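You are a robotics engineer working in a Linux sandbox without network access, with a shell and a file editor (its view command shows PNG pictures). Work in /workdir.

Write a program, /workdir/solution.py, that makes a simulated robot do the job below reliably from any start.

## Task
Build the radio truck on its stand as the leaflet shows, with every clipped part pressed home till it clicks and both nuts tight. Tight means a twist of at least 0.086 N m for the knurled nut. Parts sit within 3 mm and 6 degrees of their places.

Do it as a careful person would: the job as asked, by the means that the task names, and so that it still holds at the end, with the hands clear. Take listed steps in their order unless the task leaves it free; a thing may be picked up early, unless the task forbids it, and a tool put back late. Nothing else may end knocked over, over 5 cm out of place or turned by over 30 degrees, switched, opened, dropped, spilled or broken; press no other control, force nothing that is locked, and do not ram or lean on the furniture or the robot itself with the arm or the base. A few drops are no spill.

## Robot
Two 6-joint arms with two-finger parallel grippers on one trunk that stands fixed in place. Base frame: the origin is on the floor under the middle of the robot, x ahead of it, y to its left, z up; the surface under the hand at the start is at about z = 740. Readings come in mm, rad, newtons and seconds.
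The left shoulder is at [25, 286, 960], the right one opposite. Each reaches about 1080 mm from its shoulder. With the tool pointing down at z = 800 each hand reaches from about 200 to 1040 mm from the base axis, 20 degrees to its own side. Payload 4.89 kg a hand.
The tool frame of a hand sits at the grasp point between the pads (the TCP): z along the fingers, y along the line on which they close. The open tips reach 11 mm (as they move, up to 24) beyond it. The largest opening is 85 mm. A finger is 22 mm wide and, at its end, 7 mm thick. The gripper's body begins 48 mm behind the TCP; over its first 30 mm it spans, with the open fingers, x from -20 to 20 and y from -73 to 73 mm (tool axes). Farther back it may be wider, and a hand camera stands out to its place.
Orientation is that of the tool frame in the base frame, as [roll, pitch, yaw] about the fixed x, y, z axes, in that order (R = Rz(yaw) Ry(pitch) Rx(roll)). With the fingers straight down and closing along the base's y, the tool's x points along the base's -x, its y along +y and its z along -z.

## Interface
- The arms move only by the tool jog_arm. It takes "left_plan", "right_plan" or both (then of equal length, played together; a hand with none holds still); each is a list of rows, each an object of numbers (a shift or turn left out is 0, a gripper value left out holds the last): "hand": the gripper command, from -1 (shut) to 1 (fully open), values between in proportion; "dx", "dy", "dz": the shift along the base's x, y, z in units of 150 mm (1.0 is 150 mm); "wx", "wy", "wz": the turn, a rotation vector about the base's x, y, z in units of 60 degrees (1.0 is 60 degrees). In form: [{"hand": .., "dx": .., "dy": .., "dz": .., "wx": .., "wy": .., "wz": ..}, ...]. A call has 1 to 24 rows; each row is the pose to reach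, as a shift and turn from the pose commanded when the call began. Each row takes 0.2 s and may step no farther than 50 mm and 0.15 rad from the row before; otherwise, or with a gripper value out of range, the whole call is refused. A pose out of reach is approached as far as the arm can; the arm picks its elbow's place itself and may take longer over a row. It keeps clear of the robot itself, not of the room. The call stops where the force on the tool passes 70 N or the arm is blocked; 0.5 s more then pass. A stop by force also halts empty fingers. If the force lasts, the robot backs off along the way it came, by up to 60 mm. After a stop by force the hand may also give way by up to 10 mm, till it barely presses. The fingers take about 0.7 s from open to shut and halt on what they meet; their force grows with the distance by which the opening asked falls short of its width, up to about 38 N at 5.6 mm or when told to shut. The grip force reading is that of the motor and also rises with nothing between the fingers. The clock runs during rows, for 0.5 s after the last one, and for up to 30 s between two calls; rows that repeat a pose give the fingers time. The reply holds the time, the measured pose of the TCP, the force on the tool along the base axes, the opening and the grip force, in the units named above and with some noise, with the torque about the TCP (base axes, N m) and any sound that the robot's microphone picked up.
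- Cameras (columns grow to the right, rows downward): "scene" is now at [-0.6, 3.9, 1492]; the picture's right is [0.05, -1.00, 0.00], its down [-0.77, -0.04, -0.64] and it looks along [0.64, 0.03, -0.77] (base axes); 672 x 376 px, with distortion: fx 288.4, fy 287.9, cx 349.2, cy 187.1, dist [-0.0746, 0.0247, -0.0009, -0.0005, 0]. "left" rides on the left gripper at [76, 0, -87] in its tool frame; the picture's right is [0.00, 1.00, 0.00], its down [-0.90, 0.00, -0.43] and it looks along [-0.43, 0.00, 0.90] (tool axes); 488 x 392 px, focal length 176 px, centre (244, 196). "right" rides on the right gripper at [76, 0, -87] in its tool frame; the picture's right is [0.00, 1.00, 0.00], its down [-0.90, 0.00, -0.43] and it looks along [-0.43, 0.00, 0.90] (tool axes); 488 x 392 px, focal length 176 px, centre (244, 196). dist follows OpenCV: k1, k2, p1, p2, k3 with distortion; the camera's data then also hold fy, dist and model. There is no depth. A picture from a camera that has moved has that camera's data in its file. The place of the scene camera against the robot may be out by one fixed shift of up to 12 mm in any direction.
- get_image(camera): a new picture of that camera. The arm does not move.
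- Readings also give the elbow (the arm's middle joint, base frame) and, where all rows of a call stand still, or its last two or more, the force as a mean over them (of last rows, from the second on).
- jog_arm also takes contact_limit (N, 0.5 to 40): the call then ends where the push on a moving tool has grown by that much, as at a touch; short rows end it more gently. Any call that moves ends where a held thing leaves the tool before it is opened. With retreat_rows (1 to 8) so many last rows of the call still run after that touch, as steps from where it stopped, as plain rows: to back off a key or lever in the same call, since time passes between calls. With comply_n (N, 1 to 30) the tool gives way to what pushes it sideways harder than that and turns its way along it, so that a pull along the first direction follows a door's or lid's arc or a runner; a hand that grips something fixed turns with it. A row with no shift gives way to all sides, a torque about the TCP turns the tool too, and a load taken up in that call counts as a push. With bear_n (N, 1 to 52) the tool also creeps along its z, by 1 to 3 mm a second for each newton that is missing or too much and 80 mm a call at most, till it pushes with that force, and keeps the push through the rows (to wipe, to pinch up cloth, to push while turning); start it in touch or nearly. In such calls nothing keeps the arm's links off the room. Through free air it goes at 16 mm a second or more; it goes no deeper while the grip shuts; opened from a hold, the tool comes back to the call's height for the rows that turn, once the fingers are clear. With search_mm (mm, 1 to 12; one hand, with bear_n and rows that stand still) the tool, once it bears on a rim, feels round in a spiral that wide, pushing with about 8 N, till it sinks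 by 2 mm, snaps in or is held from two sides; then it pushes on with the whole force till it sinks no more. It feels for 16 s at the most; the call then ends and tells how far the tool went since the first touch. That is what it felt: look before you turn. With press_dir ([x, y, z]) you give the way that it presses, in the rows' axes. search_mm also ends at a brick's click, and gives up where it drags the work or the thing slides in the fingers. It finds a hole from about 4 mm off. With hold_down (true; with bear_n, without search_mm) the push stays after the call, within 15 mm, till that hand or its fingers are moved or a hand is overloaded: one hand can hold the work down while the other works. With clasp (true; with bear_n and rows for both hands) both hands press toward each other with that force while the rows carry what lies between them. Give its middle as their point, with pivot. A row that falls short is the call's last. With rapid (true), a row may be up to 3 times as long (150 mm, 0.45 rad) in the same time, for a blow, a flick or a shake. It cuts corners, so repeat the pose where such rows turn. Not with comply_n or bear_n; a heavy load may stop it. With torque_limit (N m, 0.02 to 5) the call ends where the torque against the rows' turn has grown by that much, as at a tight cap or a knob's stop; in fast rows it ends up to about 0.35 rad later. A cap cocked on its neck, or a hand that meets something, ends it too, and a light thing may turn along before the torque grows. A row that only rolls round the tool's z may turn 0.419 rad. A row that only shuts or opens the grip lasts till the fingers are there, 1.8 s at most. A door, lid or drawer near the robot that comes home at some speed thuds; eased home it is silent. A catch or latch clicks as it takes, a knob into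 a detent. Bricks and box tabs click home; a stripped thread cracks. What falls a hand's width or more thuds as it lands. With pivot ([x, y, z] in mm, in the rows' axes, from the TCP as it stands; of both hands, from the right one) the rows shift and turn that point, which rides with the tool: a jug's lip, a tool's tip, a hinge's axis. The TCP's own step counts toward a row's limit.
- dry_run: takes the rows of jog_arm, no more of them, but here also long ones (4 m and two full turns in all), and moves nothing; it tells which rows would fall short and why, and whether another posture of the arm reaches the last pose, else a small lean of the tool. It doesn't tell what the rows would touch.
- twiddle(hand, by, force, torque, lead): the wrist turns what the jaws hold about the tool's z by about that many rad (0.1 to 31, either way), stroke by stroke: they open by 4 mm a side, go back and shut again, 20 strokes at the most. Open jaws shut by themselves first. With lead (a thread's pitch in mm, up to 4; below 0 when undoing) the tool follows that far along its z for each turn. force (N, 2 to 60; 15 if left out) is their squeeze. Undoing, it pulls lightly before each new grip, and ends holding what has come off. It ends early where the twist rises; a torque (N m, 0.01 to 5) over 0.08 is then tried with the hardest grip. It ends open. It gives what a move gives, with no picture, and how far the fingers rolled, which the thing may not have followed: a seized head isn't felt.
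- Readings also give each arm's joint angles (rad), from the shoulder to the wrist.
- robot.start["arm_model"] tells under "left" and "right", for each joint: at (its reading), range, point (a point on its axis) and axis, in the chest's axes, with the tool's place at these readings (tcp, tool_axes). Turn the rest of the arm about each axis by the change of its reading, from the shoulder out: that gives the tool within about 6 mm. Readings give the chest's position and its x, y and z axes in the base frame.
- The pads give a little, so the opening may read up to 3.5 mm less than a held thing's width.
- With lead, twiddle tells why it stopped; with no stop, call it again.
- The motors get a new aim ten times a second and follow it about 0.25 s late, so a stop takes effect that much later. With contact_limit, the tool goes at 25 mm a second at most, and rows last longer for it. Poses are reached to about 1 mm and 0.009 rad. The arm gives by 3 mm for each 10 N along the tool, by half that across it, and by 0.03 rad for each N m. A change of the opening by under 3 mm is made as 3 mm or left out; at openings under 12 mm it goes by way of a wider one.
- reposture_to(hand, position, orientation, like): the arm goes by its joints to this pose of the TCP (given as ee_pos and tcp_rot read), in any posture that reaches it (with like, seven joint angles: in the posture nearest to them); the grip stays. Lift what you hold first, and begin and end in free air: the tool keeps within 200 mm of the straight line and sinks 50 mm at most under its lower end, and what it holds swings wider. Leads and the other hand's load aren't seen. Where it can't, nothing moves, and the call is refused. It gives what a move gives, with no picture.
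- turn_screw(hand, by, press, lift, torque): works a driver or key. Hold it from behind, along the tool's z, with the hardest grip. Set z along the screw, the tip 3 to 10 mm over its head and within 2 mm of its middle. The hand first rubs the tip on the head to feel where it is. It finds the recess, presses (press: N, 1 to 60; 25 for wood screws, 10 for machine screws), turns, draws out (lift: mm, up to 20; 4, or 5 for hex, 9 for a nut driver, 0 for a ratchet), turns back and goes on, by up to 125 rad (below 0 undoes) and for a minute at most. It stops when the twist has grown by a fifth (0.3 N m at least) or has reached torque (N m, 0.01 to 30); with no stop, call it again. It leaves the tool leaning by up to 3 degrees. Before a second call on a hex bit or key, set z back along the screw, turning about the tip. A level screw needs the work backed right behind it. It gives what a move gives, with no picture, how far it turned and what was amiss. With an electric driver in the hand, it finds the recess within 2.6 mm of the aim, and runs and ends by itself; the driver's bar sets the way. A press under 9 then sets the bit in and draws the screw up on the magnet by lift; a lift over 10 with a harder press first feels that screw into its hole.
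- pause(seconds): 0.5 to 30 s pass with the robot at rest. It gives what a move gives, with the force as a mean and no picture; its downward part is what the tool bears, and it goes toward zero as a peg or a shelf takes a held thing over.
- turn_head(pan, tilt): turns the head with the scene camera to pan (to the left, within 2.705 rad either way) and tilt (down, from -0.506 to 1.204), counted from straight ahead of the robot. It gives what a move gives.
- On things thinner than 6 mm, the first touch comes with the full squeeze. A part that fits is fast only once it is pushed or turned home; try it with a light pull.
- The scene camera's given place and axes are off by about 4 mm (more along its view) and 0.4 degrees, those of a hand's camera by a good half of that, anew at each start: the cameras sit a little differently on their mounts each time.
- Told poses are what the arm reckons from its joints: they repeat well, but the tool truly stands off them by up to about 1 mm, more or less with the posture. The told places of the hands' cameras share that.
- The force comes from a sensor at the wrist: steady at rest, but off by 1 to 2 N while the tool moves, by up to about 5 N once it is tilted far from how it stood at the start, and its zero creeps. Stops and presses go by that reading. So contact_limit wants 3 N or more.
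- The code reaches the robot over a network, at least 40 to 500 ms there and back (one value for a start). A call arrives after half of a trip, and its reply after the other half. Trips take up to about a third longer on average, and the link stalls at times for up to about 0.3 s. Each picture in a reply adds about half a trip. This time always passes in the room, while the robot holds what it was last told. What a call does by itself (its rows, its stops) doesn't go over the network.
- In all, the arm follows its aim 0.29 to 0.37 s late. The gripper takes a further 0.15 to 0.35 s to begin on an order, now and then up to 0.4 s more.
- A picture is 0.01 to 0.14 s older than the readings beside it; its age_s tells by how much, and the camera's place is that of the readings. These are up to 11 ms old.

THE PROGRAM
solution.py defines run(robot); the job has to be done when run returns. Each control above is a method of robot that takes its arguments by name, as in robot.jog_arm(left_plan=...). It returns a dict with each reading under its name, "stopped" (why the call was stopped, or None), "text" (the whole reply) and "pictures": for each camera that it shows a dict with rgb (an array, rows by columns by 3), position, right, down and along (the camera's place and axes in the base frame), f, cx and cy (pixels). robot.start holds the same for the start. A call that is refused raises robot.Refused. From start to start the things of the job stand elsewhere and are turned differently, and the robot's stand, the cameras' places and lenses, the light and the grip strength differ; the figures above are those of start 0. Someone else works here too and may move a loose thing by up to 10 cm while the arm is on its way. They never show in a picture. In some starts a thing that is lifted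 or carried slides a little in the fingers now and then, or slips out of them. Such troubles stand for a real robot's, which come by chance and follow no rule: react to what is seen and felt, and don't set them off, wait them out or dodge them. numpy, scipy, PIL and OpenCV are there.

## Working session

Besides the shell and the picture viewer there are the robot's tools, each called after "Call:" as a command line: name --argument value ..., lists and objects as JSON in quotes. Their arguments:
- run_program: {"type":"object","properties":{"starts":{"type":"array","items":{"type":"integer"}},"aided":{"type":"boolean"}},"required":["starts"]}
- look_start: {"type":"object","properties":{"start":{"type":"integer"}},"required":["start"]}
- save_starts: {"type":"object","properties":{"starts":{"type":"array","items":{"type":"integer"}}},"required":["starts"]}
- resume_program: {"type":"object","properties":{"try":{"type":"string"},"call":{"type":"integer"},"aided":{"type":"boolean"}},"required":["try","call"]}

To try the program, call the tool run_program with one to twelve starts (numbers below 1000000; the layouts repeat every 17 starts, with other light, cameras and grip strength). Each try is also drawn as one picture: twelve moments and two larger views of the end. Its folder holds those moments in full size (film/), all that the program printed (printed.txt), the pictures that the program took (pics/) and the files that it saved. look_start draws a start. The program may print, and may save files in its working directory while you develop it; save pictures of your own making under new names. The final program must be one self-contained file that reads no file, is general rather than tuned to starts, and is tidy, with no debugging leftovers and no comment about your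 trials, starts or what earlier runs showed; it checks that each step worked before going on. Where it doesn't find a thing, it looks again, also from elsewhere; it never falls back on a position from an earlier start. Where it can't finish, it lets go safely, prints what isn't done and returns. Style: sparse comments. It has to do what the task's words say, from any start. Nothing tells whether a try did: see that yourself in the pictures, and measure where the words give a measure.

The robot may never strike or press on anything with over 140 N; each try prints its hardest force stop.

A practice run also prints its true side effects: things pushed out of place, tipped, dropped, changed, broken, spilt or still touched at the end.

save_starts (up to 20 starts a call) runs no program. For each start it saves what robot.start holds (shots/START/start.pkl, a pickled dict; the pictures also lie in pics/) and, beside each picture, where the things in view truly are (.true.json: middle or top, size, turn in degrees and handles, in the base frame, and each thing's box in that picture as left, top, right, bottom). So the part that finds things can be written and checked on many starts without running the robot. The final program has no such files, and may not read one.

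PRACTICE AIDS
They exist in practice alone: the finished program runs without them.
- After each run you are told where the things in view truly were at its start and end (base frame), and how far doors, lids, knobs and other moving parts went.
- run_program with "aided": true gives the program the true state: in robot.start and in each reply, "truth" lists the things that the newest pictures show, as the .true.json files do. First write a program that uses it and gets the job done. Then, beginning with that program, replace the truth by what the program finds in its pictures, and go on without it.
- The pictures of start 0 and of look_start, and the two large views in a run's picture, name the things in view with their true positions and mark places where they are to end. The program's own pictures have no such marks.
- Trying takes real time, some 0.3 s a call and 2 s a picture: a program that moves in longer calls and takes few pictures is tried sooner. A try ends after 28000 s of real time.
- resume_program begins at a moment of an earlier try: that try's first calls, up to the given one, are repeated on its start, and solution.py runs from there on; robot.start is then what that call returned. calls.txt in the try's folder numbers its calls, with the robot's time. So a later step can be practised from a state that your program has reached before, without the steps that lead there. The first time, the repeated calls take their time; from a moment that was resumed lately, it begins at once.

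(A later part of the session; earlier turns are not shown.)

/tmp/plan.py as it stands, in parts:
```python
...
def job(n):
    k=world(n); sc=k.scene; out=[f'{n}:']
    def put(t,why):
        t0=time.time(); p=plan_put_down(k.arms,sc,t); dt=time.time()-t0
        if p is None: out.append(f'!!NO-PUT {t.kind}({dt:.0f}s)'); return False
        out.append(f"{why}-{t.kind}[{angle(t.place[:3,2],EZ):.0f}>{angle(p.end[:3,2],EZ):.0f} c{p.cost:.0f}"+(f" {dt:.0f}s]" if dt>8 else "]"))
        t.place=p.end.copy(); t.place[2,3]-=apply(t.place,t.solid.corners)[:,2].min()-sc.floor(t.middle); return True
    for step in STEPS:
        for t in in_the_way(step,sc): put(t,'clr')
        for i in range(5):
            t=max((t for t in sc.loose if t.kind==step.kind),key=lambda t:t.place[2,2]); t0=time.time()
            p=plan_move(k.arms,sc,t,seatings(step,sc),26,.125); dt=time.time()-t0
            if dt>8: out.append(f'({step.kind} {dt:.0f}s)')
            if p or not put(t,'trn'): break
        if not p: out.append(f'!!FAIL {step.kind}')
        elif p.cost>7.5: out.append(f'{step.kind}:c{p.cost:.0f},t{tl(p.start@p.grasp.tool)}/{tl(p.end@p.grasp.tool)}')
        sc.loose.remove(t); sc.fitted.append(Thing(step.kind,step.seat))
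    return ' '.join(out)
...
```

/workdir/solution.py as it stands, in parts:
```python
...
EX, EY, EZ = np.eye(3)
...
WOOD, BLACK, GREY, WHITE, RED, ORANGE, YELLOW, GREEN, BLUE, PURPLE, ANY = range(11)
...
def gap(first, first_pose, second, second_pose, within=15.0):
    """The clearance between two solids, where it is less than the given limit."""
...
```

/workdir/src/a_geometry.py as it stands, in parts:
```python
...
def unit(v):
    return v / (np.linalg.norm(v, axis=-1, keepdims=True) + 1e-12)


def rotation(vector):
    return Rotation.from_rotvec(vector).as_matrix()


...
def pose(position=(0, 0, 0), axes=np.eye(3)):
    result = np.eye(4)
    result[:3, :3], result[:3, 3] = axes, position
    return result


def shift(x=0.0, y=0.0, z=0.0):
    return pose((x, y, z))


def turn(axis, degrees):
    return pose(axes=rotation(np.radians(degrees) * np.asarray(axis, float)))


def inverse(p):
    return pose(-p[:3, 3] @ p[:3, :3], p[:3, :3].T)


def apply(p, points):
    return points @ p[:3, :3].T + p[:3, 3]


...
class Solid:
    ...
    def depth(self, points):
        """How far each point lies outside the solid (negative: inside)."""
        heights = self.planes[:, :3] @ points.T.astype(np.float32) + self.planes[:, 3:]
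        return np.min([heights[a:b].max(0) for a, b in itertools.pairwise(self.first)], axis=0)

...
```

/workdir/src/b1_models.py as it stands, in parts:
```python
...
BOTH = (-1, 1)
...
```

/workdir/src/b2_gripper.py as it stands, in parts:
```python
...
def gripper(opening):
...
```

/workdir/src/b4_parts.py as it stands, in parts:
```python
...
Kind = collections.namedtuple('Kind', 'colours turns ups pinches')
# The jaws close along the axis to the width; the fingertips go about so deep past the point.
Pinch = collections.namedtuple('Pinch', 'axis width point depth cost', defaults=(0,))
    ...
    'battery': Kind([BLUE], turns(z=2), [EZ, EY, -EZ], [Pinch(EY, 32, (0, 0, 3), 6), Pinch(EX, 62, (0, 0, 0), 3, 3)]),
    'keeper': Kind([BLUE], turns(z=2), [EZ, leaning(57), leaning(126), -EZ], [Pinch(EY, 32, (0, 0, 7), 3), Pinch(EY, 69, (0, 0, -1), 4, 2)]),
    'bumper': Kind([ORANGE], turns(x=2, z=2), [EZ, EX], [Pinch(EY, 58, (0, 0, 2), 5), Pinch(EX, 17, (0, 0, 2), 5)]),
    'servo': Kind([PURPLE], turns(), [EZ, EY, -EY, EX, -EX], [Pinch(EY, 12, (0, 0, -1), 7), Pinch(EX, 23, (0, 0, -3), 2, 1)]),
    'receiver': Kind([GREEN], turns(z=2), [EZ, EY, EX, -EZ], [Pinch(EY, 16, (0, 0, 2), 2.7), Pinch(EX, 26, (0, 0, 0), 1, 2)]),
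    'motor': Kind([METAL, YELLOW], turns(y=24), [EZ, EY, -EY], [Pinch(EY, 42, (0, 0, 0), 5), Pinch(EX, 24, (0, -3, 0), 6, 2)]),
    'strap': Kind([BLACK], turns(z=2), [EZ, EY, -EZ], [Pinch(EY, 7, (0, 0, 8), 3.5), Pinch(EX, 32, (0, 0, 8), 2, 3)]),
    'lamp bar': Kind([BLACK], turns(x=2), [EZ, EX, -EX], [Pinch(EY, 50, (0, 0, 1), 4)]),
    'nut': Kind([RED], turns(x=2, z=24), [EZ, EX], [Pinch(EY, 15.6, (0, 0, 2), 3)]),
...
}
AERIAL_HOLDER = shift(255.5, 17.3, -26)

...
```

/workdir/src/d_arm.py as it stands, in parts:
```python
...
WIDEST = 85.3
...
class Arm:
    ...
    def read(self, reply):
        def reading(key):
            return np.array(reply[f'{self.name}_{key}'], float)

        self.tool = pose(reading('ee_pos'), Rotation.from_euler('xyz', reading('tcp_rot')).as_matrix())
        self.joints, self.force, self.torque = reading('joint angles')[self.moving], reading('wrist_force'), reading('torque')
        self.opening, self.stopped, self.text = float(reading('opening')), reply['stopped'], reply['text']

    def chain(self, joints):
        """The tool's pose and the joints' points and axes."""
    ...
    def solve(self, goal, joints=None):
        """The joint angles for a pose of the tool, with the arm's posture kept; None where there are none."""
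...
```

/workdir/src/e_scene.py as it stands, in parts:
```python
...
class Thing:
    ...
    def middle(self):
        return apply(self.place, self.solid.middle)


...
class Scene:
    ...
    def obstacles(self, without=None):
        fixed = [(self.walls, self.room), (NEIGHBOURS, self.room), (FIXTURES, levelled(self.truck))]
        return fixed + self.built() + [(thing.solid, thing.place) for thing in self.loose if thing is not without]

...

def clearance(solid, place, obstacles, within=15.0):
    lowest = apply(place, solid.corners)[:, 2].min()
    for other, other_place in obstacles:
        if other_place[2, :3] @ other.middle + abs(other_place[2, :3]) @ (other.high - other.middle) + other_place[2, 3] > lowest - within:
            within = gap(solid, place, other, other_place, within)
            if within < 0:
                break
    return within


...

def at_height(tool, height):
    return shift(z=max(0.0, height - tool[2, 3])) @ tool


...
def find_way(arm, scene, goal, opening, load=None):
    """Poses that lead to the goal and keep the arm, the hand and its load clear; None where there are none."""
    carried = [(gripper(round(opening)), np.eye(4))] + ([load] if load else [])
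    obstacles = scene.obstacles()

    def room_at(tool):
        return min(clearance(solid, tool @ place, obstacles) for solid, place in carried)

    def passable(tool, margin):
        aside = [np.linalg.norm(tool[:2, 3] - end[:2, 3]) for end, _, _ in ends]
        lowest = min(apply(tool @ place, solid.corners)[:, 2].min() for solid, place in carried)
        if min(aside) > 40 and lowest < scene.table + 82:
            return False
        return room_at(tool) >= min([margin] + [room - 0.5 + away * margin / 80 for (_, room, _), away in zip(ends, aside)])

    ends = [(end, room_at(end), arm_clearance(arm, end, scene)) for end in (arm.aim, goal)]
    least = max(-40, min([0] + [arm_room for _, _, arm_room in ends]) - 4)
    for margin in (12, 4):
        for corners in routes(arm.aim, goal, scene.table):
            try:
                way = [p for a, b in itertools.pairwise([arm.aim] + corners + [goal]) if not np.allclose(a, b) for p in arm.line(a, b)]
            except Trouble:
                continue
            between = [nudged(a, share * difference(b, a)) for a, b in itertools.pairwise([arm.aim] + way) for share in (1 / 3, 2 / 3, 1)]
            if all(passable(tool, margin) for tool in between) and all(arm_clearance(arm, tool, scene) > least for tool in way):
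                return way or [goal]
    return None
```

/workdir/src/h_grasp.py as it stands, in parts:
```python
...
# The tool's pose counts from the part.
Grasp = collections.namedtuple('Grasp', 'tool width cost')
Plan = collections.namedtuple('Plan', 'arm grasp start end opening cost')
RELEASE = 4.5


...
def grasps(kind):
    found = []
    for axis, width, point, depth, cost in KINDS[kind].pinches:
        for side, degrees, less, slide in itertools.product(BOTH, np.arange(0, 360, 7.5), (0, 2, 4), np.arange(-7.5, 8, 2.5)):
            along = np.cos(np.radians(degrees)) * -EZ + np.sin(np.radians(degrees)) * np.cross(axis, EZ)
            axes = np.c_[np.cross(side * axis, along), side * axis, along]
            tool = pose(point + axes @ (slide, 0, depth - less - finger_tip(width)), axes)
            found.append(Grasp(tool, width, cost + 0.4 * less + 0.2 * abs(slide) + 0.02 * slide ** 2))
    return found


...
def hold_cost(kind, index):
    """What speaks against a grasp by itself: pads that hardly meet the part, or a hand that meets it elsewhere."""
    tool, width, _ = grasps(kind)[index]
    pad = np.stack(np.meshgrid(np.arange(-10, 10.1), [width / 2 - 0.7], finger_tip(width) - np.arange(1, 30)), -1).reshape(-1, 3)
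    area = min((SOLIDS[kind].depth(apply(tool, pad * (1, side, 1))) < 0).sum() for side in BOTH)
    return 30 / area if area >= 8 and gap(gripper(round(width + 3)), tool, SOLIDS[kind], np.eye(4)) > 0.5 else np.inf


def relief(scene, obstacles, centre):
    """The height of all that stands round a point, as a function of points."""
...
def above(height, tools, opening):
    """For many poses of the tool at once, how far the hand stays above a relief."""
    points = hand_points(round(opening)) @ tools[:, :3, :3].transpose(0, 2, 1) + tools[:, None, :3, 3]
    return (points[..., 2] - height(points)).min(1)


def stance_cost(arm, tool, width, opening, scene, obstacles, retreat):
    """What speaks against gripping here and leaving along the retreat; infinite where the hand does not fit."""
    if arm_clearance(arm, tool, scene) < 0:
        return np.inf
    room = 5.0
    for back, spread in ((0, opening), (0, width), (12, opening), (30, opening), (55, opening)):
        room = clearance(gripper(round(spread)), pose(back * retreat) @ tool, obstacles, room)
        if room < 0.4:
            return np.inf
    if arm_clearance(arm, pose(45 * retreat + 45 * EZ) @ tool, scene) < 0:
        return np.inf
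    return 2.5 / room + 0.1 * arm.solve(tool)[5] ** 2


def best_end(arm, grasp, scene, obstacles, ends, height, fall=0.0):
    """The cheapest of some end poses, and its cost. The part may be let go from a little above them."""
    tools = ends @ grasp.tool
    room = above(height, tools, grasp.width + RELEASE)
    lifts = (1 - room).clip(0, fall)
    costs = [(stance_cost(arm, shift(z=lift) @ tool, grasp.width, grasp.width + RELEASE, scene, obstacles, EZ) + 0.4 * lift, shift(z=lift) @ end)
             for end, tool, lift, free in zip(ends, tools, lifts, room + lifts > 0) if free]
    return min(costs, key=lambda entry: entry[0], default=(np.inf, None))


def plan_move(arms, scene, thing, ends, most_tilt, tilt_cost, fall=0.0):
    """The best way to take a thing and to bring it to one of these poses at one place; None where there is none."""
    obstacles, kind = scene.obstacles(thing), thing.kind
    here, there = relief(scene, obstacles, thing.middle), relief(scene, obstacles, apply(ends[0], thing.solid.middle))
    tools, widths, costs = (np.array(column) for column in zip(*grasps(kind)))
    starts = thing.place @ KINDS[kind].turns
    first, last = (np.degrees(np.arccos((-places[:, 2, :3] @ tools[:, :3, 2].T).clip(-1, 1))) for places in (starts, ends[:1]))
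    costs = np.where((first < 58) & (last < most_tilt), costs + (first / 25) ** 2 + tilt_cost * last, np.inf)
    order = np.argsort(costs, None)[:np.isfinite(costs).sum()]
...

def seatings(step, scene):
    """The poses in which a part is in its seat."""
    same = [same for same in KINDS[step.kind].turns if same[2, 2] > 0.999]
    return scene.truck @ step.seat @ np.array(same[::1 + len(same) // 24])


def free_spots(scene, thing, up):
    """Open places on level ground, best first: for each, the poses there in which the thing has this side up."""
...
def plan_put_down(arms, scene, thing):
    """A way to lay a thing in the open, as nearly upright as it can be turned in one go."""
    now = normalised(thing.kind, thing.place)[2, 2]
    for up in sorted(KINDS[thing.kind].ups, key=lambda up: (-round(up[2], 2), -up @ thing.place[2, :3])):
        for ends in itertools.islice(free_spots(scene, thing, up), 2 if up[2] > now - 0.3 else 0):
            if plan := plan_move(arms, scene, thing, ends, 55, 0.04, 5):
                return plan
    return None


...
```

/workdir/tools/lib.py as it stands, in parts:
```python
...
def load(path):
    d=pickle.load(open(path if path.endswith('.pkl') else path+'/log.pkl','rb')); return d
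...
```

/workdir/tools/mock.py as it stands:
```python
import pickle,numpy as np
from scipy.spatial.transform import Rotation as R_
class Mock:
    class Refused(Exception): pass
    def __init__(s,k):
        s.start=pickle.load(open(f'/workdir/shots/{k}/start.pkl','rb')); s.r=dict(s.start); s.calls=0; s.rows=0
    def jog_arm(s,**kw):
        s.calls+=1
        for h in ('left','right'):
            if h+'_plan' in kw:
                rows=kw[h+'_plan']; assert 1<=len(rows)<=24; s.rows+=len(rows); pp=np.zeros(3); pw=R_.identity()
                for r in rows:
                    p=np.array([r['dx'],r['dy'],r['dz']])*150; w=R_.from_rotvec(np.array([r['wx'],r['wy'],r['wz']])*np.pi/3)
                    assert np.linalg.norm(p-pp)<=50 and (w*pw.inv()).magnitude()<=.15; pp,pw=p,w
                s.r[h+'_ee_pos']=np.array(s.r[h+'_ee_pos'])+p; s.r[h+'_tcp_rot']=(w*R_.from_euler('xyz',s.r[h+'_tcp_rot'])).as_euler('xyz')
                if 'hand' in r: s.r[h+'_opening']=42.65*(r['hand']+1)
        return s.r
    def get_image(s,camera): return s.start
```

```bash
cd /workdir; python - <<'E'
import re
p='src/e_scene.py'; s=open(p).read()
old=s[s.index("def clearance("):s.index("def at_height")]
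new='''def top(solid, place):
    """No point of the solid lies higher than this."""
    return place[2, :3] @ solid.middle + abs(place[2, :3]) @ (solid.high - solid.middle) + place[2, 3]


def clearance(solid, place, obstacles, within=15.0):
    lowest = apply(place, solid.corners)[:, 2].min()
    for other, other_place in obstacles:
        if top(other, other_place) > lowest - within:
            within = gap(solid, place, other, other_place, within)
            if within < 0:
                break
    return within


def arm_clearance(arm, tool, scene):
    """How far the forearm and wrist stay from everything, beyond a margin; negative out of reach."""
    joints = arm.solve(tool)
    if joints is None:
        return -99.0
    _, _, elbow, wrist, knuckle, flange = arm.chain(joints)[1]
    outward, last = unit(wrist - knuckle), flange - 100 * tool[:3, 2]
    balls = np.vstack([np.linspace(elbow, wrist, 5), elbow + 60 * outward, wrist + 25 * outward, knuckle, last, last - 25 * tool[:3, 2], flange])
    tall = [(solid, place) for solid, place in scene.obstacles() if top(solid, place) > balls[:, 2].min() - 70]
    return min(solid.depth(apply(inverse(place), balls)).min() for solid, place in tall) - 56


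'''
s=s.replace(old,new).replace("least = max(-40, min([0]","least = max(-12, min([0]"); open(p,'w').write(s)
p='src/h_grasp.py'; s=open(p).read()
s=s.replace("""            along = np.cos(np.radians(degrees)) * -EZ + np.sin(np.radians(degrees)) * np.cross(axis, EZ)
""","""            along = rotation(np.radians(degrees) * axis) @ (EX if axis[2] else -EZ)
""")
open(p,'w').write(s)
p='src/b4_parts.py'; s=open(p).read()
s=s.replace("Pinch(EY, 69, (0, 0, -1), 4, 2)]","Pinch(EX, 10, (0, 0, 7), 3, 1),\n                                                                             Pinch(EY, 69, (0, 0, -1), 4, 2)]")
s=s.replace("Pinch(EX, 26, (0, 0, 0), 1, 2)]","Pinch(EX, 26, (0, 0, 0), 1, 2), Pinch(EZ, 16, (0, 0, 0), 1, 2)]")
s=s.replace("Pinch(EX, 17, (0, 0, 2), 5)]","Pinch(EX, 17, (0, 0, 2), 5), Pinch(EZ, 16, (0, 0, 0), 3, 2)]")
s=s.replace("[Pinch(EY, 50, (0, 0, 1), 4)]","[Pinch(EY, 50, (0, 0, 1), 4), Pinch(EX, 12, (0.5, 0, 1), 4, 4), Pinch(EZ, 12, (0, 0, 0), 3, 2)]")
open(p,'w').write(s)
E
time OMP_NUM_THREADS=1 timeout 570 python /tmp/plan.py 1 2 4 5 6 7 8 9
```

```text
1: clr-receiver[0>0 c1] clr-stopper[0>0 c2] clr-stopper[0>0 c2] clr-strap[0>0 c2] (keeper 21s) trn-keeper[17>0 c5] trn-servo[90>0 c10]
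2: clr-strap[0>0 c2] (keeper 8s) keeper:c8,t22/15 trn-receiver[90>0 c12] trn-servo[90>0 c14] trn-bumper[90>0 c12]
4: clr-receiver[0>0 c1] clr-strap[0>0 c3] clr-stopper[0>0 c2] clr-lamp bar[0>0 c2] trn-servo[90>90 c3] trn-servo[90>0 c10]
5: clr-nut[0>0 c2] clr-stopper[0>0 c2] trn-servo[90>90 c3] trn-servo[90>0 c10] spoiler:c8,t39/7
6: clr-servo[90>0 c11] clr-stopper[0>0 c4] clr-strap[0>0 c1] clr-lamp bar[0>0 c3] trn-keeper[180>126 c6] trn-keeper[126>57 c9] keeper:c8,t34/23 (bumper 29s) trn-bumper[0>0 c1]
7: clr-strap[0>0 c1] clr-bumper[0>0 c1] trn-receiver[90>90 c4] trn-receiver[90>0 c11] trn-servo[90>0 c10] !!NO-PUT spoiler(1s) !!FAIL spoiler
8: clr-strap[0>0 c1] clr-bumper[0>0 c1] (keeper 10s) trn-keeper[56>0 c7] trn-servo[90>0 c18] battery:c9,t0/0
9: motor:c8,t0/0 clr-bumper[0>0 c1] clr-lamp bar[0>0 c6] (receiver 19s) trn-receiver[0>0 c2] trn-servo[90>0 c16]
real	2m45.965s
user	5m4.314s
sys	0m0.380s
```

```bash
cd /workdir; python - <<'E'
p='src/b4_parts.py'; s=open(p).read()
old=s[s.index("# The jaws close along"):s.index("AERIAL_HOLDER")]
new='''# The jaws close along the axis to the width; the fingertips go about so deep past the point. One with a cost is for moving only.
Pinch = collections.namedtuple('Pinch', 'axis width point depth cost', defaults=(0,))


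def leaning(degrees):
    return np.cos(np.radians(degrees)) * EZ + np.sin(np.radians(degrees)) * EX


def turns(x=1, y=1, z=1):
    return np.array([turn(EX, 360 * i / x) @ turn(EY, 360 * j / y) @ turn(EZ, 360 * k / z) for i, j, k in np.ndindex(x, y, z)])


KINDS = {
    'body': Kind([YELLOW], turns(), [EZ], [Pinch(EY, 56, (0, 0, 18), 12)]),
    'geared axle': Kind([BLACK], turns(y=24), [EZ], [Pinch(EY, 24.7, (0, 51.6 * side, 20), 4) for side in BOTH]),
    'plain axle': Kind([BLACK], turns(y=24, z=2), [EZ], [Pinch(EY, 18.7, (0, 48.6 * side, 20), 4) for side in BOTH]),
    'spoiler': Kind([RED], turns(), [EZ, leaning(45), leaning(-45), -EZ],
                    [Pinch(EX, 30, (0, 0, 24), 8)] + [Pinch(EY, 2, (0, 45 * side, 28), 2, 1) for side in BOTH]),
    'battery': Kind([BLUE], turns(z=2), [EZ, EY, -EZ], [Pinch(EY, 32, (0, 0, 3), 6), Pinch(EX, 62, (0, 0, 0), 3, 3)]),
    'keeper': Kind([BLUE], turns(z=2), [EZ, leaning(57), leaning(126), -EZ],
                   [Pinch(EY, 32, (0, 0, 7), 3), Pinch(EX, 10, (0, 0, 7), 3, 1), Pinch(EY, 69, (0, 0, -1), 4, 2)]),
    'bumper': Kind([ORANGE], turns(x=2, z=2), [EZ, EX], [Pinch(EY, 58, (0, 0, 2), 5), Pinch(EX, 17, (0, 0, 2), 5), Pinch(EZ, 16, (0, 0, 0), 3, 2)]),
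    'servo': Kind([PURPLE], turns(), [EZ, EY, -EY, EX, -EX], [Pinch(EY, 12, (0, 0, -1), 7), Pinch(EX, 23, (0, 0, -3), 2, 1)]),
    'receiver': Kind([GREEN], turns(z=2), [EZ, EY, EX, -EZ],
                     [Pinch(EY, 16, (0, 0, 2), 2.7), Pinch(EX, 26, (0, 0, 0), 1, 2), Pinch(EZ, 16, (0, 0, 0), 1, 2)]),
    'motor': Kind([METAL, YELLOW], turns(y=24), [EZ, EY, -EY], [Pinch(EY, 42, (0, 0, 0), 5), Pinch(EX, 24, (0, -3, 0), 6, 2)]),
    'strap': Kind([BLACK], turns(z=2), [EZ, EY, -EZ], [Pinch(EY, 7, (0, 0, 8), 3.5), Pinch(EX, 32, (0, 0, 8), 2, 3)]),
    'lamp bar': Kind([BLACK], turns(x=2), [EZ, EX, -EX],
                     [Pinch(EY, 50, (0, 0, 1), 4), Pinch(EX, 12, (0.5, 0, 1), 4, 3), Pinch(EZ, 12, (0, 0, 0), 3, 2)]),
    'nut': Kind([RED], turns(x=2, z=24), [EZ, EX], [Pinch(EY, 15.6, (0, 0, 2), 3)]),
    'stopper': Kind([BLACK], turns(z=24), [EZ, EX], [Pinch(EY, 14, (0, 0, 2), 5)]),
    'aerial': Kind([], turns(z=24), [EZ], [Pinch(EY, 8.2, (0, 0, 23), 5)]),
}
'''
s=s.replace(old,new); open(p,'w').write(s)

p='src/h_grasp.py'; s=open(p).read()
s=s.replace("""Grasp = collections.namedtuple('Grasp', 'tool width cost')
Plan = collections.namedtuple('Plan', 'arm grasp start end opening cost')
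RELEASE = 4.5
""","""Grasp = collections.namedtuple('Grasp', 'tool width cost seats')
Plan = collections.namedtuple('Plan', 'arm grasp start end opening cost')


def loosened(width, by=4.5):
    return min(max(width + by, 12.5), WIDEST)
""")
s=s.replace("found.append(Grasp(tool, width, cost + 0.4 * less + 0.2 * abs(slide) + 0.02 * slide ** 2))","found.append(Grasp(tool, width, cost + 0.4 * less + 0.2 * abs(slide) + 0.02 * slide ** 2, not cost))")
s=s.replace("    tool, width, _ = grasps(kind)[index]\n","    tool, width = grasps(kind)[index][:2]\n")
s=s.replace("grasp.width + RELEASE","loosened(grasp.width)")
old=s[s.index("def plan_move"):s.index("def seatings")]
new='''def plan_move(arms, scene, thing, ends, seating, skew=0):
    """The best way to take a thing and to bring it to one of these poses at one place; None where there is none.

    With a skew, the hand leans toward the truck by so many degrees more than the thing, which follows as the jaws shut.
    """
    obstacles, kind = scene.obstacles(thing), thing.kind
    most_tilt, tilt_cost, fall = (26, 0.125, 0) if seating else (55, 0.04, 5)
    here, there = relief(scene, obstacles, thing.middle), relief(scene, obstacles, apply(ends[0], thing.solid.middle))
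    tools, widths, costs, seats = (np.array(column) for column in zip(*grasps(kind)))
    inward = turn(unit(np.cross(EZ, scene.truck[:3, 3] - thing.middle)), skew)
    starts = pose(thing.middle) @ inward @ pose(-thing.middle) @ thing.place @ KINDS[kind].turns
    first, last = (np.degrees(np.arccos((-places[:, 2, :3] @ tools[:, :3, 2].T).clip(-1, 1))) for places in (starts, ends[:1]))
    costs = np.where((first < 58) & (last < most_tilt) & (seats | (not seating)), costs + (first / 25) ** 2 + tilt_cost * last, np.inf)
    order = np.argsort(costs, None)[:np.isfinite(costs).sum()]

    def options():
        for chunk in range(0, len(order), 400):
            which, index = np.unravel_index(order[chunk:chunk + 400], costs.shape)
            free = np.zeros(len(index), bool)
            for width in set(widths[index]):
                same = widths[index] == width
                free[same] = above(here, starts[which[same]] @ tools[index[same]], loosened(width, 7)) > 0.3
            yield from ((costs[i, j], i, j) for i, j in zip(which[free], index[free]) if np.isfinite(hold_cost(kind, j)))

    @functools.cache
    def within_reach(arm, which, index):
        tool = starts[which] @ tools[index]
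        return arm_clearance(arm, tool, scene) > 0 and arm_clearance(arm, shift(z=45) @ tool @ shift(z=-45), scene) > 0

    ending = functools.cache(lambda arm, index: best_end(arm, grasps(kind)[index], scene, obstacles, ends, there, fall))
    best, weighed = Plan(None, None, None, None, None, np.inf), 0
    for cost, which, index in options():
        if cost + 1.3 > best.cost or weighed > (150 if best.arm else 1000):
            break
        grasp = grasps(kind)[index]
        tool = starts[which] @ grasp.tool
        for arm in arms:
            total = cost + hold_cost(kind, index) + max(0, arm.side * (scene.truck[1, 3] - thing.middle[1])) / 100
            if total + 1 < best.cost and within_reach(arm, which, index - index % VARIANTS + VARIANTS // 2):
                weighed += 1
                for opening, price in ((loosened(grasp.width, 14), 0), (loosened(grasp.width, 7), 1.5)):
                    if total + price + 1 < best.cost and gap(gripper(round(opening)), tool, thing.solid, thing.place) > 1:
                        taking = total + price + stance_cost(arm, tool, grasp.width, opening, scene, obstacles, -tool[:3, 2])
                        if taking + 0.5 < best.cost:
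                            leaving, end = ending(arm, index)
                            best = min(best, Plan(arm, grasp, starts[which], end, opening, taking + leaving), key=lambda plan: plan.cost)
    return best if best.arm else None


'''
s=s.replace(old,new)
s=s.replace("""        for side, degrees, less, slide in itertools.product(BOTH, np.arange(0, 360, 7.5), (0, 2, 4), np.arange(-7.5, 8, 2.5)):""","""        for side, degrees, (less, slide) in itertools.product(BOTH, np.arange(0, 360, 7.5), OFFSETS):""")
s=s.replace("""Plan = collections.namedtuple('Plan', 'arm grasp start end opening cost')
""","""Plan = collections.namedtuple('Plan', 'arm grasp start end opening cost')
OFFSETS = list(itertools.product((0, 2, 4), np.arange(-7.5, 8, 2.5)))
""")
s=s.replace("index - index % VARIANTS + VARIANTS // 2","index - index % len(OFFSETS) + len(OFFSETS) // 2")
s=s.replace("""    if arm_clearance(arm, pose(45 * retreat + 45 * EZ) @ tool, scene) < 0:
        return np.inf
    return 2.5""","""    return 2.5""")
s=s.replace("""    if arm_clearance(arm, tool, scene) < 0:
        return np.inf
    room = 5.0
    for back, spread in ((0, opening), (0, width), (12, opening), (30, opening), (55, opening)):
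        room = clearance(gripper(round(spread)), pose(back * retreat) @ tool, obstacles, room)
        if room < 0.4:
            return np.inf
""","""    room = 5.0
    for back, spread in ((0, opening), (0, width), (12, opening), (30, opening), (55, opening)):
        room = clearance(gripper(round(spread)), pose(back * retreat) @ tool, obstacles, room)
        if room < 0.4:
            return np.inf
    if arm_clearance(arm, tool, scene) < 0 or arm_clearance(arm, pose(45 * retreat + 45 * EZ) @ tool, scene) < 0:
        return np.inf
""")
s=s.replace("""    for up in sorted(KINDS[thing.kind].ups, key=lambda up: (-round(up[2], 2), -up @ thing.place[2, :3])):
        for ends in itertools.islice(free_spots(scene, thing, up), 2 if up[2] > now - 0.3 else 0):
            if plan := plan_move(arms, scene, thing, ends, 55, 0.04, 5):
""","""    for skew, up in itertools.product((0, 14), sorted(KINDS[thing.kind].ups, key=lambda up: (-round(up[2], 2), -up @ thing.place[2, :3]))):
        for ends in itertools.islice(free_spots(scene, thing, up), 2 if up[2] > now - 0.3 else 0):
            if plan := plan_move(arms, scene, thing, ends, False, skew):
""")
open(p,'w').write(s)
s=open('/tmp/plan.py').read().replace("seatings(step,sc),26,.125)","seatings(step,sc),True)"); open('/tmp/plan.py','w').write(s)
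E
time OMP_NUM_THREADS=1 timeout 570 python /tmp/plan.py
```

```text
0: clr-keeper[0>0 c2] clr-nut[0>0 c3] clr-stopper[0>0 c2] trn-lamp bar[90>90 c2] trn-lamp bar[90>0 c21]
1: clr-receiver[0>0 c1] clr-stopper[0>0 c2] clr-stopper[0>0 c2] clr-strap[0>0 c2] trn-keeper[17>0 c5] trn-servo[90>0 c10]
2: clr-strap[0>0 c2] keeper:c8,t27/22 trn-receiver[90>0 c12] trn-servo[90>0 c14] trn-bumper[90>0 c12]
3: clr-nut[0>0 c2] clr-stopper[0>0 c4] trn-servo[90>90 c3] trn-servo[90>0 c11] (bumper 13s) bumper:c15,t23/23
4: clr-receiver[0>0 c1] clr-strap[0>0 c3] clr-stopper[0>0 c2] clr-lamp bar[0>0 c2] trn-servo[90>90 c3] trn-servo[90>0 c10]
5: clr-nut[0>0 c2] clr-stopper[0>0 c2] trn-servo[90>90 c3] trn-servo[90>0 c10] aerial:c8,t23/22 spoiler:c8,t39/7
6: clr-servo[90>0 c11] clr-stopper[0>0 c4] clr-strap[0>0 c1] clr-lamp bar[0>0 c3] trn-keeper[180>126 c6] trn-keeper[126>57 c9] keeper:c8,t34/23 (bumper 32s) trn-bumper[0>0 c1]
7: clr-strap[0>0 c1] clr-bumper[0>0 c1] trn-receiver[90>90 c4] trn-receiver[90>0 c11] trn-servo[90>0 c10] trn-spoiler[55>0 c7]
8: clr-strap[0>0 c1] clr-bumper[0>0 c1] trn-keeper[56>0 c7] trn-servo[90>0 c18] battery:c9,t0/0
9: motor:c8,t0/0 clr-bumper[0>0 c1] clr-lamp bar[0>0 c6] trn-receiver[0>0 c2] trn-servo[90>0 c16]
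10: trn-motor[90>0 c10] clr-strap[0>0 c2] trn-servo[90>0 c10] trn-bumper[1>0 c10] (bumper 8s) trn-bumper[1>0 c3]
11: trn-motor[0>0 c3] clr-strap[0>0 c1] trn-servo[90>90 c5] trn-servo[90>0 c10] trn-bumper[0>0 c9] (bumper 8s) bumper:c9,t0/0
12: clr-nut[0>0 c3] clr-nut[0>0 c2] clr-stopper[0>0 c2] trn-receiver[0>0 c6] trn-servo[131>90 c11] trn-servo[90>0 c10]
13: motor:c10,t7/7 clr-strap[0>0 c2] clr-stopper[0>0 c2] clr-stopper[0>0 c2] clr-lamp bar[0>0 c5] receiver:c8,t0/0 trn-servo[90>0 c10]
14: clr-bumper[0>0 c2] clr-strap[0>0 c6] trn-servo[68>0 c14] trn-battery[0>0 c4] trn-stopper[90>0 c17]
15: clr-strap[0>0 c2] clr-spoiler[0>0 c2] trn-servo[90>0 c10] trn-battery[3>0 c7] trn-bumper[17>0 c4] clr-lamp bar[0>0 c7] clr-stopper[0>0 c5]
16: (motor 8s) trn-motor[0>0 c4] clr-keeper[14>0 c2] clr-receiver[0>0 c1] trn-keeper[55>57 c4] trn-servo[90>0 c10]
real	4m38.878s
user	9m6.764s
sys	0m0.954s
```

```bash
cd /workdir; grep -h -i "heard\|twiddle" runs/0[012]*/notes.txt | cut -c1-330 | sort | uniq | shuf -n 14 --random-source=src/a_geometry.py; echo; cat dev/e3.py | cut -c1-260; python - <<'E'
import pickle
s=pickle.load(open('/workdir/shots/0/start.pkl','rb')); print(list(s))
E
```

```text
[557]     jog_arm {'bear_n': 20} ->  | heard: pop, pop
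[339]     jog_arm {'bear_n': 20, 'press_dir': [0, 0, -1]} ->  | heard: snap
[425]     twiddle {'hand': 'right', 'by': 6.28, 'force': 15, 'lead': 0.8, 'torque': 0.11} ->  | fingers rolled: 6.283 strokes: 3
[428]     twiddle {'hand': 'right', 'by': 12, 'force': 15, 'lead': 0.7, 'torque': 0.11} -> the twist at the wrist rose to the torque asked for | fingers rolled: 0.14 strokes: 2 stopped: the twist at the wrist rose to the torque asked for
[432] twiddled [-47.3   0.3  27.9] [ -0.2  -0.8 -28.4] [0.2 0.6 0.8] 24.8 {'stopped': 'the twist at the wrist rose to the torque asked for', 'time': 1135.0, 'fingers rolled': 0.0, 'strokes': 2, 'truth': [{'name': 'geared axle', 'centre': [581.0, 127.0, 794.0], 'size': [59.0, 128.0, 59.0], 'yaw': -89.0, 'tilt': 11, 'foot_top_z': 
[421]     twiddle {'hand': 'right', 'by': 6.28, 'force': 15, 'lead': 0.8, 'torque': 0.11} ->  | fingers rolled: 6.283 strokes: 3
[518]     jog_arm {'bear_n': 24} ->  | heard: snap
[576]     jog_arm {'bear_n': 20, 'press_dir': [0, 0, -1]} ->  | heard: snap
[286]     jog_arm {'bear_n': 20, 'press_dir': [0, 0, -1]} ->  | heard: snap
[549]     jog_arm {'bear_n': 12} ->  | heard: pop
[474]     jog_arm {'bear_n': 20, 'press_dir': [0, 0, -1]} ->  | heard: snap
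[453]     jog_arm {'bear_n': 20, 'press_dir': [0, 0, -1]} ->  | heard: snap
[428] twiddled [-47.2   0.2  27.7] [ -0.2  -0.8 -20.6] [-0.1  0.5  0.3] 24.5 {'stopped': 'the twist at the wrist rose to the torque asked for', 'time': 1108.2, 'fingers rolled': 0.14, 'strokes': 2, 'truth': [{'name': 'geared axle', 'centre': [582.0, 127.0, 794.0], 'size': [59.0, 128.0, 59.0], 'yaw': -90.0, 'tilt': 11, 'foot_top_
[430]     twiddle {'hand': 'right', 'by': 12, 'force': 15, 'lead': 0.7, 'torque': 0.11} -> the twist at the wrist rose to the torque asked for | fingers rolled: 0.0 strokes: 2 stopped: the twist at the wrist rose to the torque asked for

def run(robot):
    now=robot.start
    robot=Proxy(robot); k,st=restore(Builder,robot,'/workdir/runs/022_start0/cp_17.pkl')
    for a in k.arms: a.read(now); a.aim=a.tool
    arm=k.arms[0]; t0=arm.tool
    def say(t): note(t,difference(arm.tool,t0)*[1,1,1,57,57,57],arm.force,arm.opening)
    say('start')
    for f in (14,20,24,28,32,36):
        arm.follow([arm.aim],rest=5,bear_n=f,press_dir=[0,0,-1]); say(f)
        if 'snap' in arm.text: break
    arm.follow([arm.aim],rest=12,bear_n=1,press_dir=[0,0,-1]); say(1)
    for i in range(6):
        arm.move(shift(z=1.5)@arm.aim,rest=1); say('up')
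['stopped', 'text', 'time', 'left_ee_pos', 'left_tcp_rot', 'left_wrist_force', 'left_torque', 'left_opening', 'left_gripper_force', 'left_joint angles', 'left_elbow', 'right_ee_pos', 'right_tcp_rot', 'right_wrist_force', 'right_torque', 'right_opening', 'right_gripper_force', 'right_joint angles', 'right_elbow', 'chest position', 'chest axes', 'head pan, tilt', 'pictures', 'arm_model']
```

```bash
cd /workdir; ls runs; grep -h "=====\|touch\b.*\[\|borne\|result" runs/02[0-4]*/notes.txt runs/01[0-9]*/notes.txt 2>/dev/null | grep -v jog_arm | cut -c1-150 | head -90
```

```text
002_start1
003_start0
004_start0
005_start0
007_start0
008_start0
008_start1
008_start2
008_start3
008_start4
008_start5
009_start0
009_start1
009_start2
009_start3
009_start4
009_start5
009_start6
009_start7
010_start0
010_start14
010_start5
010_start8
011_start14
012_start5
013_start0
014_start0
015_start0
016_start0
017_start0
018_start0
019_start0
020_start0
021_start0
022_start0
023_start0
024_start0
025_start1
025_start2
025_start3
025_start4
025_start5
025_start6
025_start7
025_start9
026_start0
026_start10
026_start11
026_start12
026_start13
026_start14
026_start15
026_start16
026_start8
[503] ===== stopper right [ 0.   0.  21.5] [180.   0.   0.] 1.3 0.7
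[513] touch [-106.1    0.7   53. ] [  0.5   0.3 -60.3] [0.2 0.6 1.3] [-0.05 -0.02  0.  ]
[514] borne 16 [-106.3    0.9   52.7] [  0.3   0.1 -60.3] [-2.3 -2.4 15.7] [-0.06  0.04  0.01]
[515] borne 18 [-106.5    1.1   52.6] [  0.3   0.1 -60.3] [-3.  -2.8 18.2] [-0.08  0.04 -0.01]
[516] borne 20 [-106.4    1.    52.6] [  0.3   0.1 -60.3] [-3.4 -2.9 20.2] [-0.11  0.04  0.01]
[517] borne 22 [-106.5    1.2   52.3] [  0.2   0.2 -60.3] [-3.5 -1.  21.2] [-0.08  0.05  0.  ]
[518] borne 24 [-106.4    1.4   49.6] [  0.2   0.2 -60.3] [-2.5 -0.6 21.5] [-0.1   0.    0.02]
[520] ===== stopper right [-2.5  0.  21.5] [180.   0.   0.] 2.2 1.2
[530] touch [104.    0.   52.7] [   0.    -0.1 -179.9] [0.  0.5 2.1] [-0.03 -0.03  0.  ]
[531] borne 16 [103.9   0.3  52.5] [  -0.1   -0.1 -179.9] [-3.1 -1.3 16. ] [-0.07  0.05  0.01]
[532] borne 18 [103.8   0.4  52.4] [  -0.1   -0.1 -179.9] [-3.7 -1.8 16.6] [-0.09  0.1   0.01]
[533] borne 20 [103.8   0.5  52.4] [  -0.1   -0.1 -179.9] [-4.9 -2.5 21.1] [-0.07  0.1   0.01]
[534] borne 22 [103.7   0.5  52.2] [  -0.1   -0.1 -179.9] [-4.8 -2.6 20.9] [-0.06  0.11  0.02]
[535] borne 24 [103.5   0.6  50.5] [  -0.2   -0.2 -179.9] [-4.9 -0.3 20.8] [-0.02  0.05  0.02]
[536] borne 26 [103.5   0.1  47.1] [  -0.2   -0.4 -179.8] [-4.3 -0.2 23.5] [0.04 0.11 0.03]
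[538] ===== aerial right [-7.3  0.  29.2] [180. -20.   0.] 5.3 20.7
[549] touch [65.7 27.8 67.3] [ -0.3   0.  -60.1] [-0.2 -0.6  6.6] [ 0.11  0.21 -0.09]
[550] borne 6 [65.7 27.9 67.6] [ -0.2   0.1 -60.1] [ 2.8 -1.1  5.8] [ 0.1   0.02 -0.05]
[551] borne 8 [65.6 27.9 67.4] [ -0.2   0.  -60.1] [ 2.9 -1.8  9.8] [ 0.09  0.12 -0.08]
[552] borne 10 [65.6 27.9 67.4] [ -0.2   0.  -60.1] [ 2.8 -1.1  9.7] [ 0.01  0.11 -0.04]
[553] borne 12 [65.6 27.9 67.2] [ -0.2   0.  -60.1] [ 2.6 -1.7 12.1] [ 0.05  0.16 -0.06]
[554] borne 14 [65.5 28.1 66.9] [ -0.2  -0.1 -60.1] [ 1.9 -1.5 14.4] [-0.05  0.18 -0.04]
[555] borne 16 [65.4 28.2 66.9] [ -0.2  -0.1 -60.1] [ 1.8 -1.9 15.2] [-0.01  0.2  -0.06]
[556] borne 18 [65.3 28.1 66.5] [ -0.2  -0.2 -60.1] [ 1.6 -2.1 17.5] [-0.03  0.24 -0.05]
[557] borne 20 [65.2 29.  66. ] [ -0.1   0.  -60.1] [ 3.5 -2.2 19.2] [ 0.02  0.16 -0.06]
[558] borne 22 [65.1 29.1 65.9] [ -0.1   0.  -60.1] [ 3.1 -2.1 21.7] [-0.04  0.17 -0.03]
[566] result [6, 7, 8] [65.8 27.4 56.4] [  0.2   0.1 -59.9] 0.71 truck [582.6  40.  780.7] [ -0.1   0.1 -89.9]
[182] ===== motor left [ 5.   0.  17.4] [180.   0. 180.] 4.4 0.9
[194] touch [-68.5   0.6  13.6] [-0.2  0.  -0.1] [ 0.4 -0.5  1.7] [0.04 0.02 0.01]
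[195] borne [-68.5   0.9  12.8] [-0.6  0.1 -0.2] [-3.8  1.5 20.1] [0.18 0.38 0.01]
[204] result [3, 4, 5] [-68.8   0.7  13.1] [ 1.1  0.3 -0.4] 0.65 truck [582.7  40.  780.9] [  0.    0.1 -90.2]
[204] ===== geared axle left [  0.  -51.6  40.1] [180.   0. 180.] 1.6 0.3
[214] touch [-87.3   0.2  15.3] [ 0.9 -0.  -0.1] [0.1 0.  1.7] [-0.02 -0.06  0.01]
[215] borne [-87.3   0.2  15.4] [ 1.1 -0.  -0.1] [-1.9  1.   8.7] [-0.03 -0.16  0.01]
[224] result [9, 10, 11] [-87.8  -0.8  13.4] [-0.5  3.5 -0.2] 0.53 truck [582.7  39.6 780.7] [  0.    0.1 -90.5]
[224] ===== plain axle left [  0.  -48.6  40.4] [180.   0. 180.] 1.7 0.5
[234] touch [84.3  0.5 14.4] [-0.3  0.2  0.3] [-1.1 -0.5  1.6] [ 0.08 -0.17  0.01]
[235] borne [84.6  0.5 14.1] [0.3 0.2 0.3] [-2.7  0.5  9.3] [ 0.14 -0.33  0.05]
[244] result [15, 16, 17] [85.4  0.7 13.6] [-0.2  6.8 -0.4] 0.52 truck [583.2  40.  781. ] [  0.    0.1 -89.8]
[244] ===== keeper left [ 0.   0.  27.6] [180.   0.   0.] 1.3 0.2
[260] touch [-88.1  -0.5  28.6] [   0.     0.1 -179.8] [ 0.1 -0.8  2.6] [ 0.13 -0.01  0.  ]
[261] borne [-88.   -0.1  27.3] [   0.    -0.  -179.8] [-4.7  1.2 20.6] [0.16 0.1  0.  ]
[270] result [3, 4, 5] [-88.2  -0.   27.7] [  0.    0.4 179.9] 0.65 truck [582.9  39.6 780.6] [ -0.    0.1 -89.6]
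[270] ===== keeper left [-5.4  0.  29.1] [180.  20. 180.] 6.5 3.7
[285] touch [84.8 -0.4 35.4] [-0.  -0.3 -0. ] [ 0.2 -3.1  1.1] [ 0.07 -0.03 -0.06]
[286] borne [85.6 -0.5 27.1] [ 0.1 -0.4 -0.1] [-4.8 -2.7 18.3] [0.05 0.   0.06]
[295] result [9, 10, 11] [85.  -0.4 27.8] [-0.1 -0.3 -0.4] 0.65 truck [583.4  40.5 780.9] [ -0.    0.1 -89.7]
[295] ===== receiver left [ 0.   0.  27.8] [180.   0.   0.] 5.4 5.6
[311] touch [55.3 14.7  8.8] [   0.1   -0.1 -179.8] [-0.4 -1.1  2.9] [ 0.12 -0.08  0.03]
[312] borne [55.6 15.   7.5] [  -0.3   -0.  -179.8] [-6.   2.6 21. ] [0.18 0.12 0.02]
[321] result [15, 16, 17] [55.  14.9  8.3] [  -0.6   -0.4 -179.9] 0.84 truck [583.3  40.4 780.9] [ -0.1   0.1 -89.8]
[321] ===== servo left [ 0.   0.  16.5] [180.   0. 180.] 3.6 1.0
[338] touch [ 54.9 -15.8  18.5] [ 0.2 -0.   0. ] [-1.  -1.   0.9] [ 0.11 -0.1   0.01]
[339] borne [ 55.2 -16.3  15. ] [ 0.3 -0.4 -0.1] [-8.2 -0.2 19.4] [ 0.03 -0.02  0.05]
[348] result [21, 22, 23] [ 54.9 -16.   15.4] [-0.1  0.2 -0.6] 0.69 truck [582.6  40.3 780.9] [ -0.1   0.1 -90.1]
[348] ===== battery left [ 0.   0.  20.6] [180.   0.   0.] 2.3 0.2
[364] touch [-6.9  0.4  9. ] [ -0.4  -0.  180. ] [-0.9 -0.8  1.7] [ 0.07 -0.08  0.01]
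[365] borne [-7.1  0.6  8.5] [ -0.3   0.5 179.9] [-3.   0.4  9.9] [-0.13  0.02 -0.03]
[374] result [27, 28, 29] [-7.8  1.4  8.7] [  -2.6   -0.2 -180. ] 0.63 truck [582.5  40.4 780.9] [ -0.    0.1 -90.1]
[374] ===== strap left [ 0.  0. 29.] [180.   0.   0.] 1.5 0.2
[391] touch [-8.3  0.5 17.8] [   0.1    0.  -179.9] [-0.4 -0.3  1.9] [ 0.02 -0.09  0.02]
[392] borne [-7.9  0.6 17.5] [   0.1    0.3 -180. ] [-1.9  0.6  9.7] [-0.07 -0.06 -0.03]
[401] result [33, 34, 35] [-8.   0.7 17.8] [ -0.7   0.2 179.9] 0.69 truck [582.5  40.3 780.8] [ -0.    0.1 -90.1]
[401] ===== nut right [ 0.   0.  23.5] [180.   0.   0.] 1.4 0.8
[415] touch [-47.6  -0.2  31.9] [ 0.  -0.2  0.4] [0.7 0.9 1.9] [-0.08  0.03  0.01]
[441] ===== bumper right [-2.5  0.  16.5] [180.   0.   0.] 2.4 0.7
[452] touch [-129.5    0.9    8. ] [ 0.3 -0.1 -0.2] [-0.2  0.   1.6] [ 0.04 -0.07  0.  ]
[453] borne [-129.8    0.9    6.5] [ 0.4 -0.1 -0.3] [-3.6 -3.7 20.8] [-0.11  0.15 -0.05]
[462] result [4, 5, 6] [-129.3    0.8    8.2] [0.3 1.9 0. ] 0.82 truck [583.   39.5 780.9] [ -0.1   0.1 -89.6]
[462] ===== bumper right [ 0.   0.  18.5] [180.   0. 180.] 3.9 1.3
[473] touch [128.5   0.4  16.8] [  -0.     0.1 -179.7] [0.3 0.5 1.1] [-0.01  0.03 -0.02]
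[474] borne [128.4   0.2   7.9] [  -0.2    0.2 -179.7] [-5.3 -2.2 19.4] [-0.07  0.11 -0.01]
[483] result [10, 11, 12] [129.1  -0.    8.1] [  -0.1    0.4 -179.2] 0.8 truck [583.2  39.5 780.9] [ -0.1   0.1 -89.6]
[483] ===== body right [ 2.7  0.  25.5] [180.  20.   0.] 4.4 0.3
[483] ===== body right [ 2.7  0.  25.5] [180.  20.   0.] 4.4 0.4
[493] touch [-0.2  0.6 44.2] [ 0.4  0.  -0.1] [-0.3  0.6  1. ] [-0.1  -0.08 -0.04]
[494] borne [-0.3  0.6 44.2] [ 0.4  0.  -0.1] [-2.6 -0.4 10.7] [-0.13  0.03 -0.03]
[503] result [3, 4, 5] [-0.6  0.5 45.3] [0.1 0.1 0.1] 0.61 truck [582.9  39.6 780.4] [ -0.1   0.  -89.5]
[503] ===== stopper right [ 0.   0.  21.5] [180.   0.   0.] 1.3 0.8
[513] touch [-106.     0.2   52.9] [  0.3   0.3 -60.1] [-0.1 -0.2  1.6] [ 0.01  0.   -0.01]
[514] borne [-106.1    0.4   52.5] [  0.5   0.2 -60.1] [-2.8 -2.9 18.2] [-0.07  0.11 -0.01]
[523] result [3, 4, 5] [-106.     0.5   52.5] [  0.3   2.5 -60.2] 0.65 truck [583.3  39.7 780.9] [ -0.1   0.  -89.7]
[523] ===== stopper right [-2.5  0.  21.5] [180.   0.   0.] 2.2 1.3
[534] touch [104.1   0.2  59.7] [ -0.1  -0.1 179.7] [-0.1  0.3  1.2] [ 0.   -0.01 -0.01]
[535] borne [104.    0.5  59.2] [ -0.2  -0.3 179.8] [-4.7 -2.8 20.5] [0.01 0.18 0.01]
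[544] result [9, 10, 11] [103.9  -0.2  51.2] [  -0.1   -1.  -179.9] 0.69 truck [583.3  39.6 781.3] [ -0.1  -0.  -89.6]
[544] ===== aerial right [ 7.3  0.  29.2] [180. -20. 180.] 5.5 25.9
[554] touch [65.7 27.9 58.7] [ -0.1  -0.2 120. ] [ 0.8 -0.4  3. ] [ 0.09  0.03 -0.06]
[555] borne [65.8 29.6 55.6] [ -0.2  -0.3 120.1] [ 3.1 -2.1 20.3] [ 0.05  0.15 -0.04]
[564] result [15, 16, 17] [65.6 27.3 55.3] [ -0.   -0.4 119.8] 0.74 truck [583.3  39.7 781.2] [ -0.1   0.  -89.7]
```

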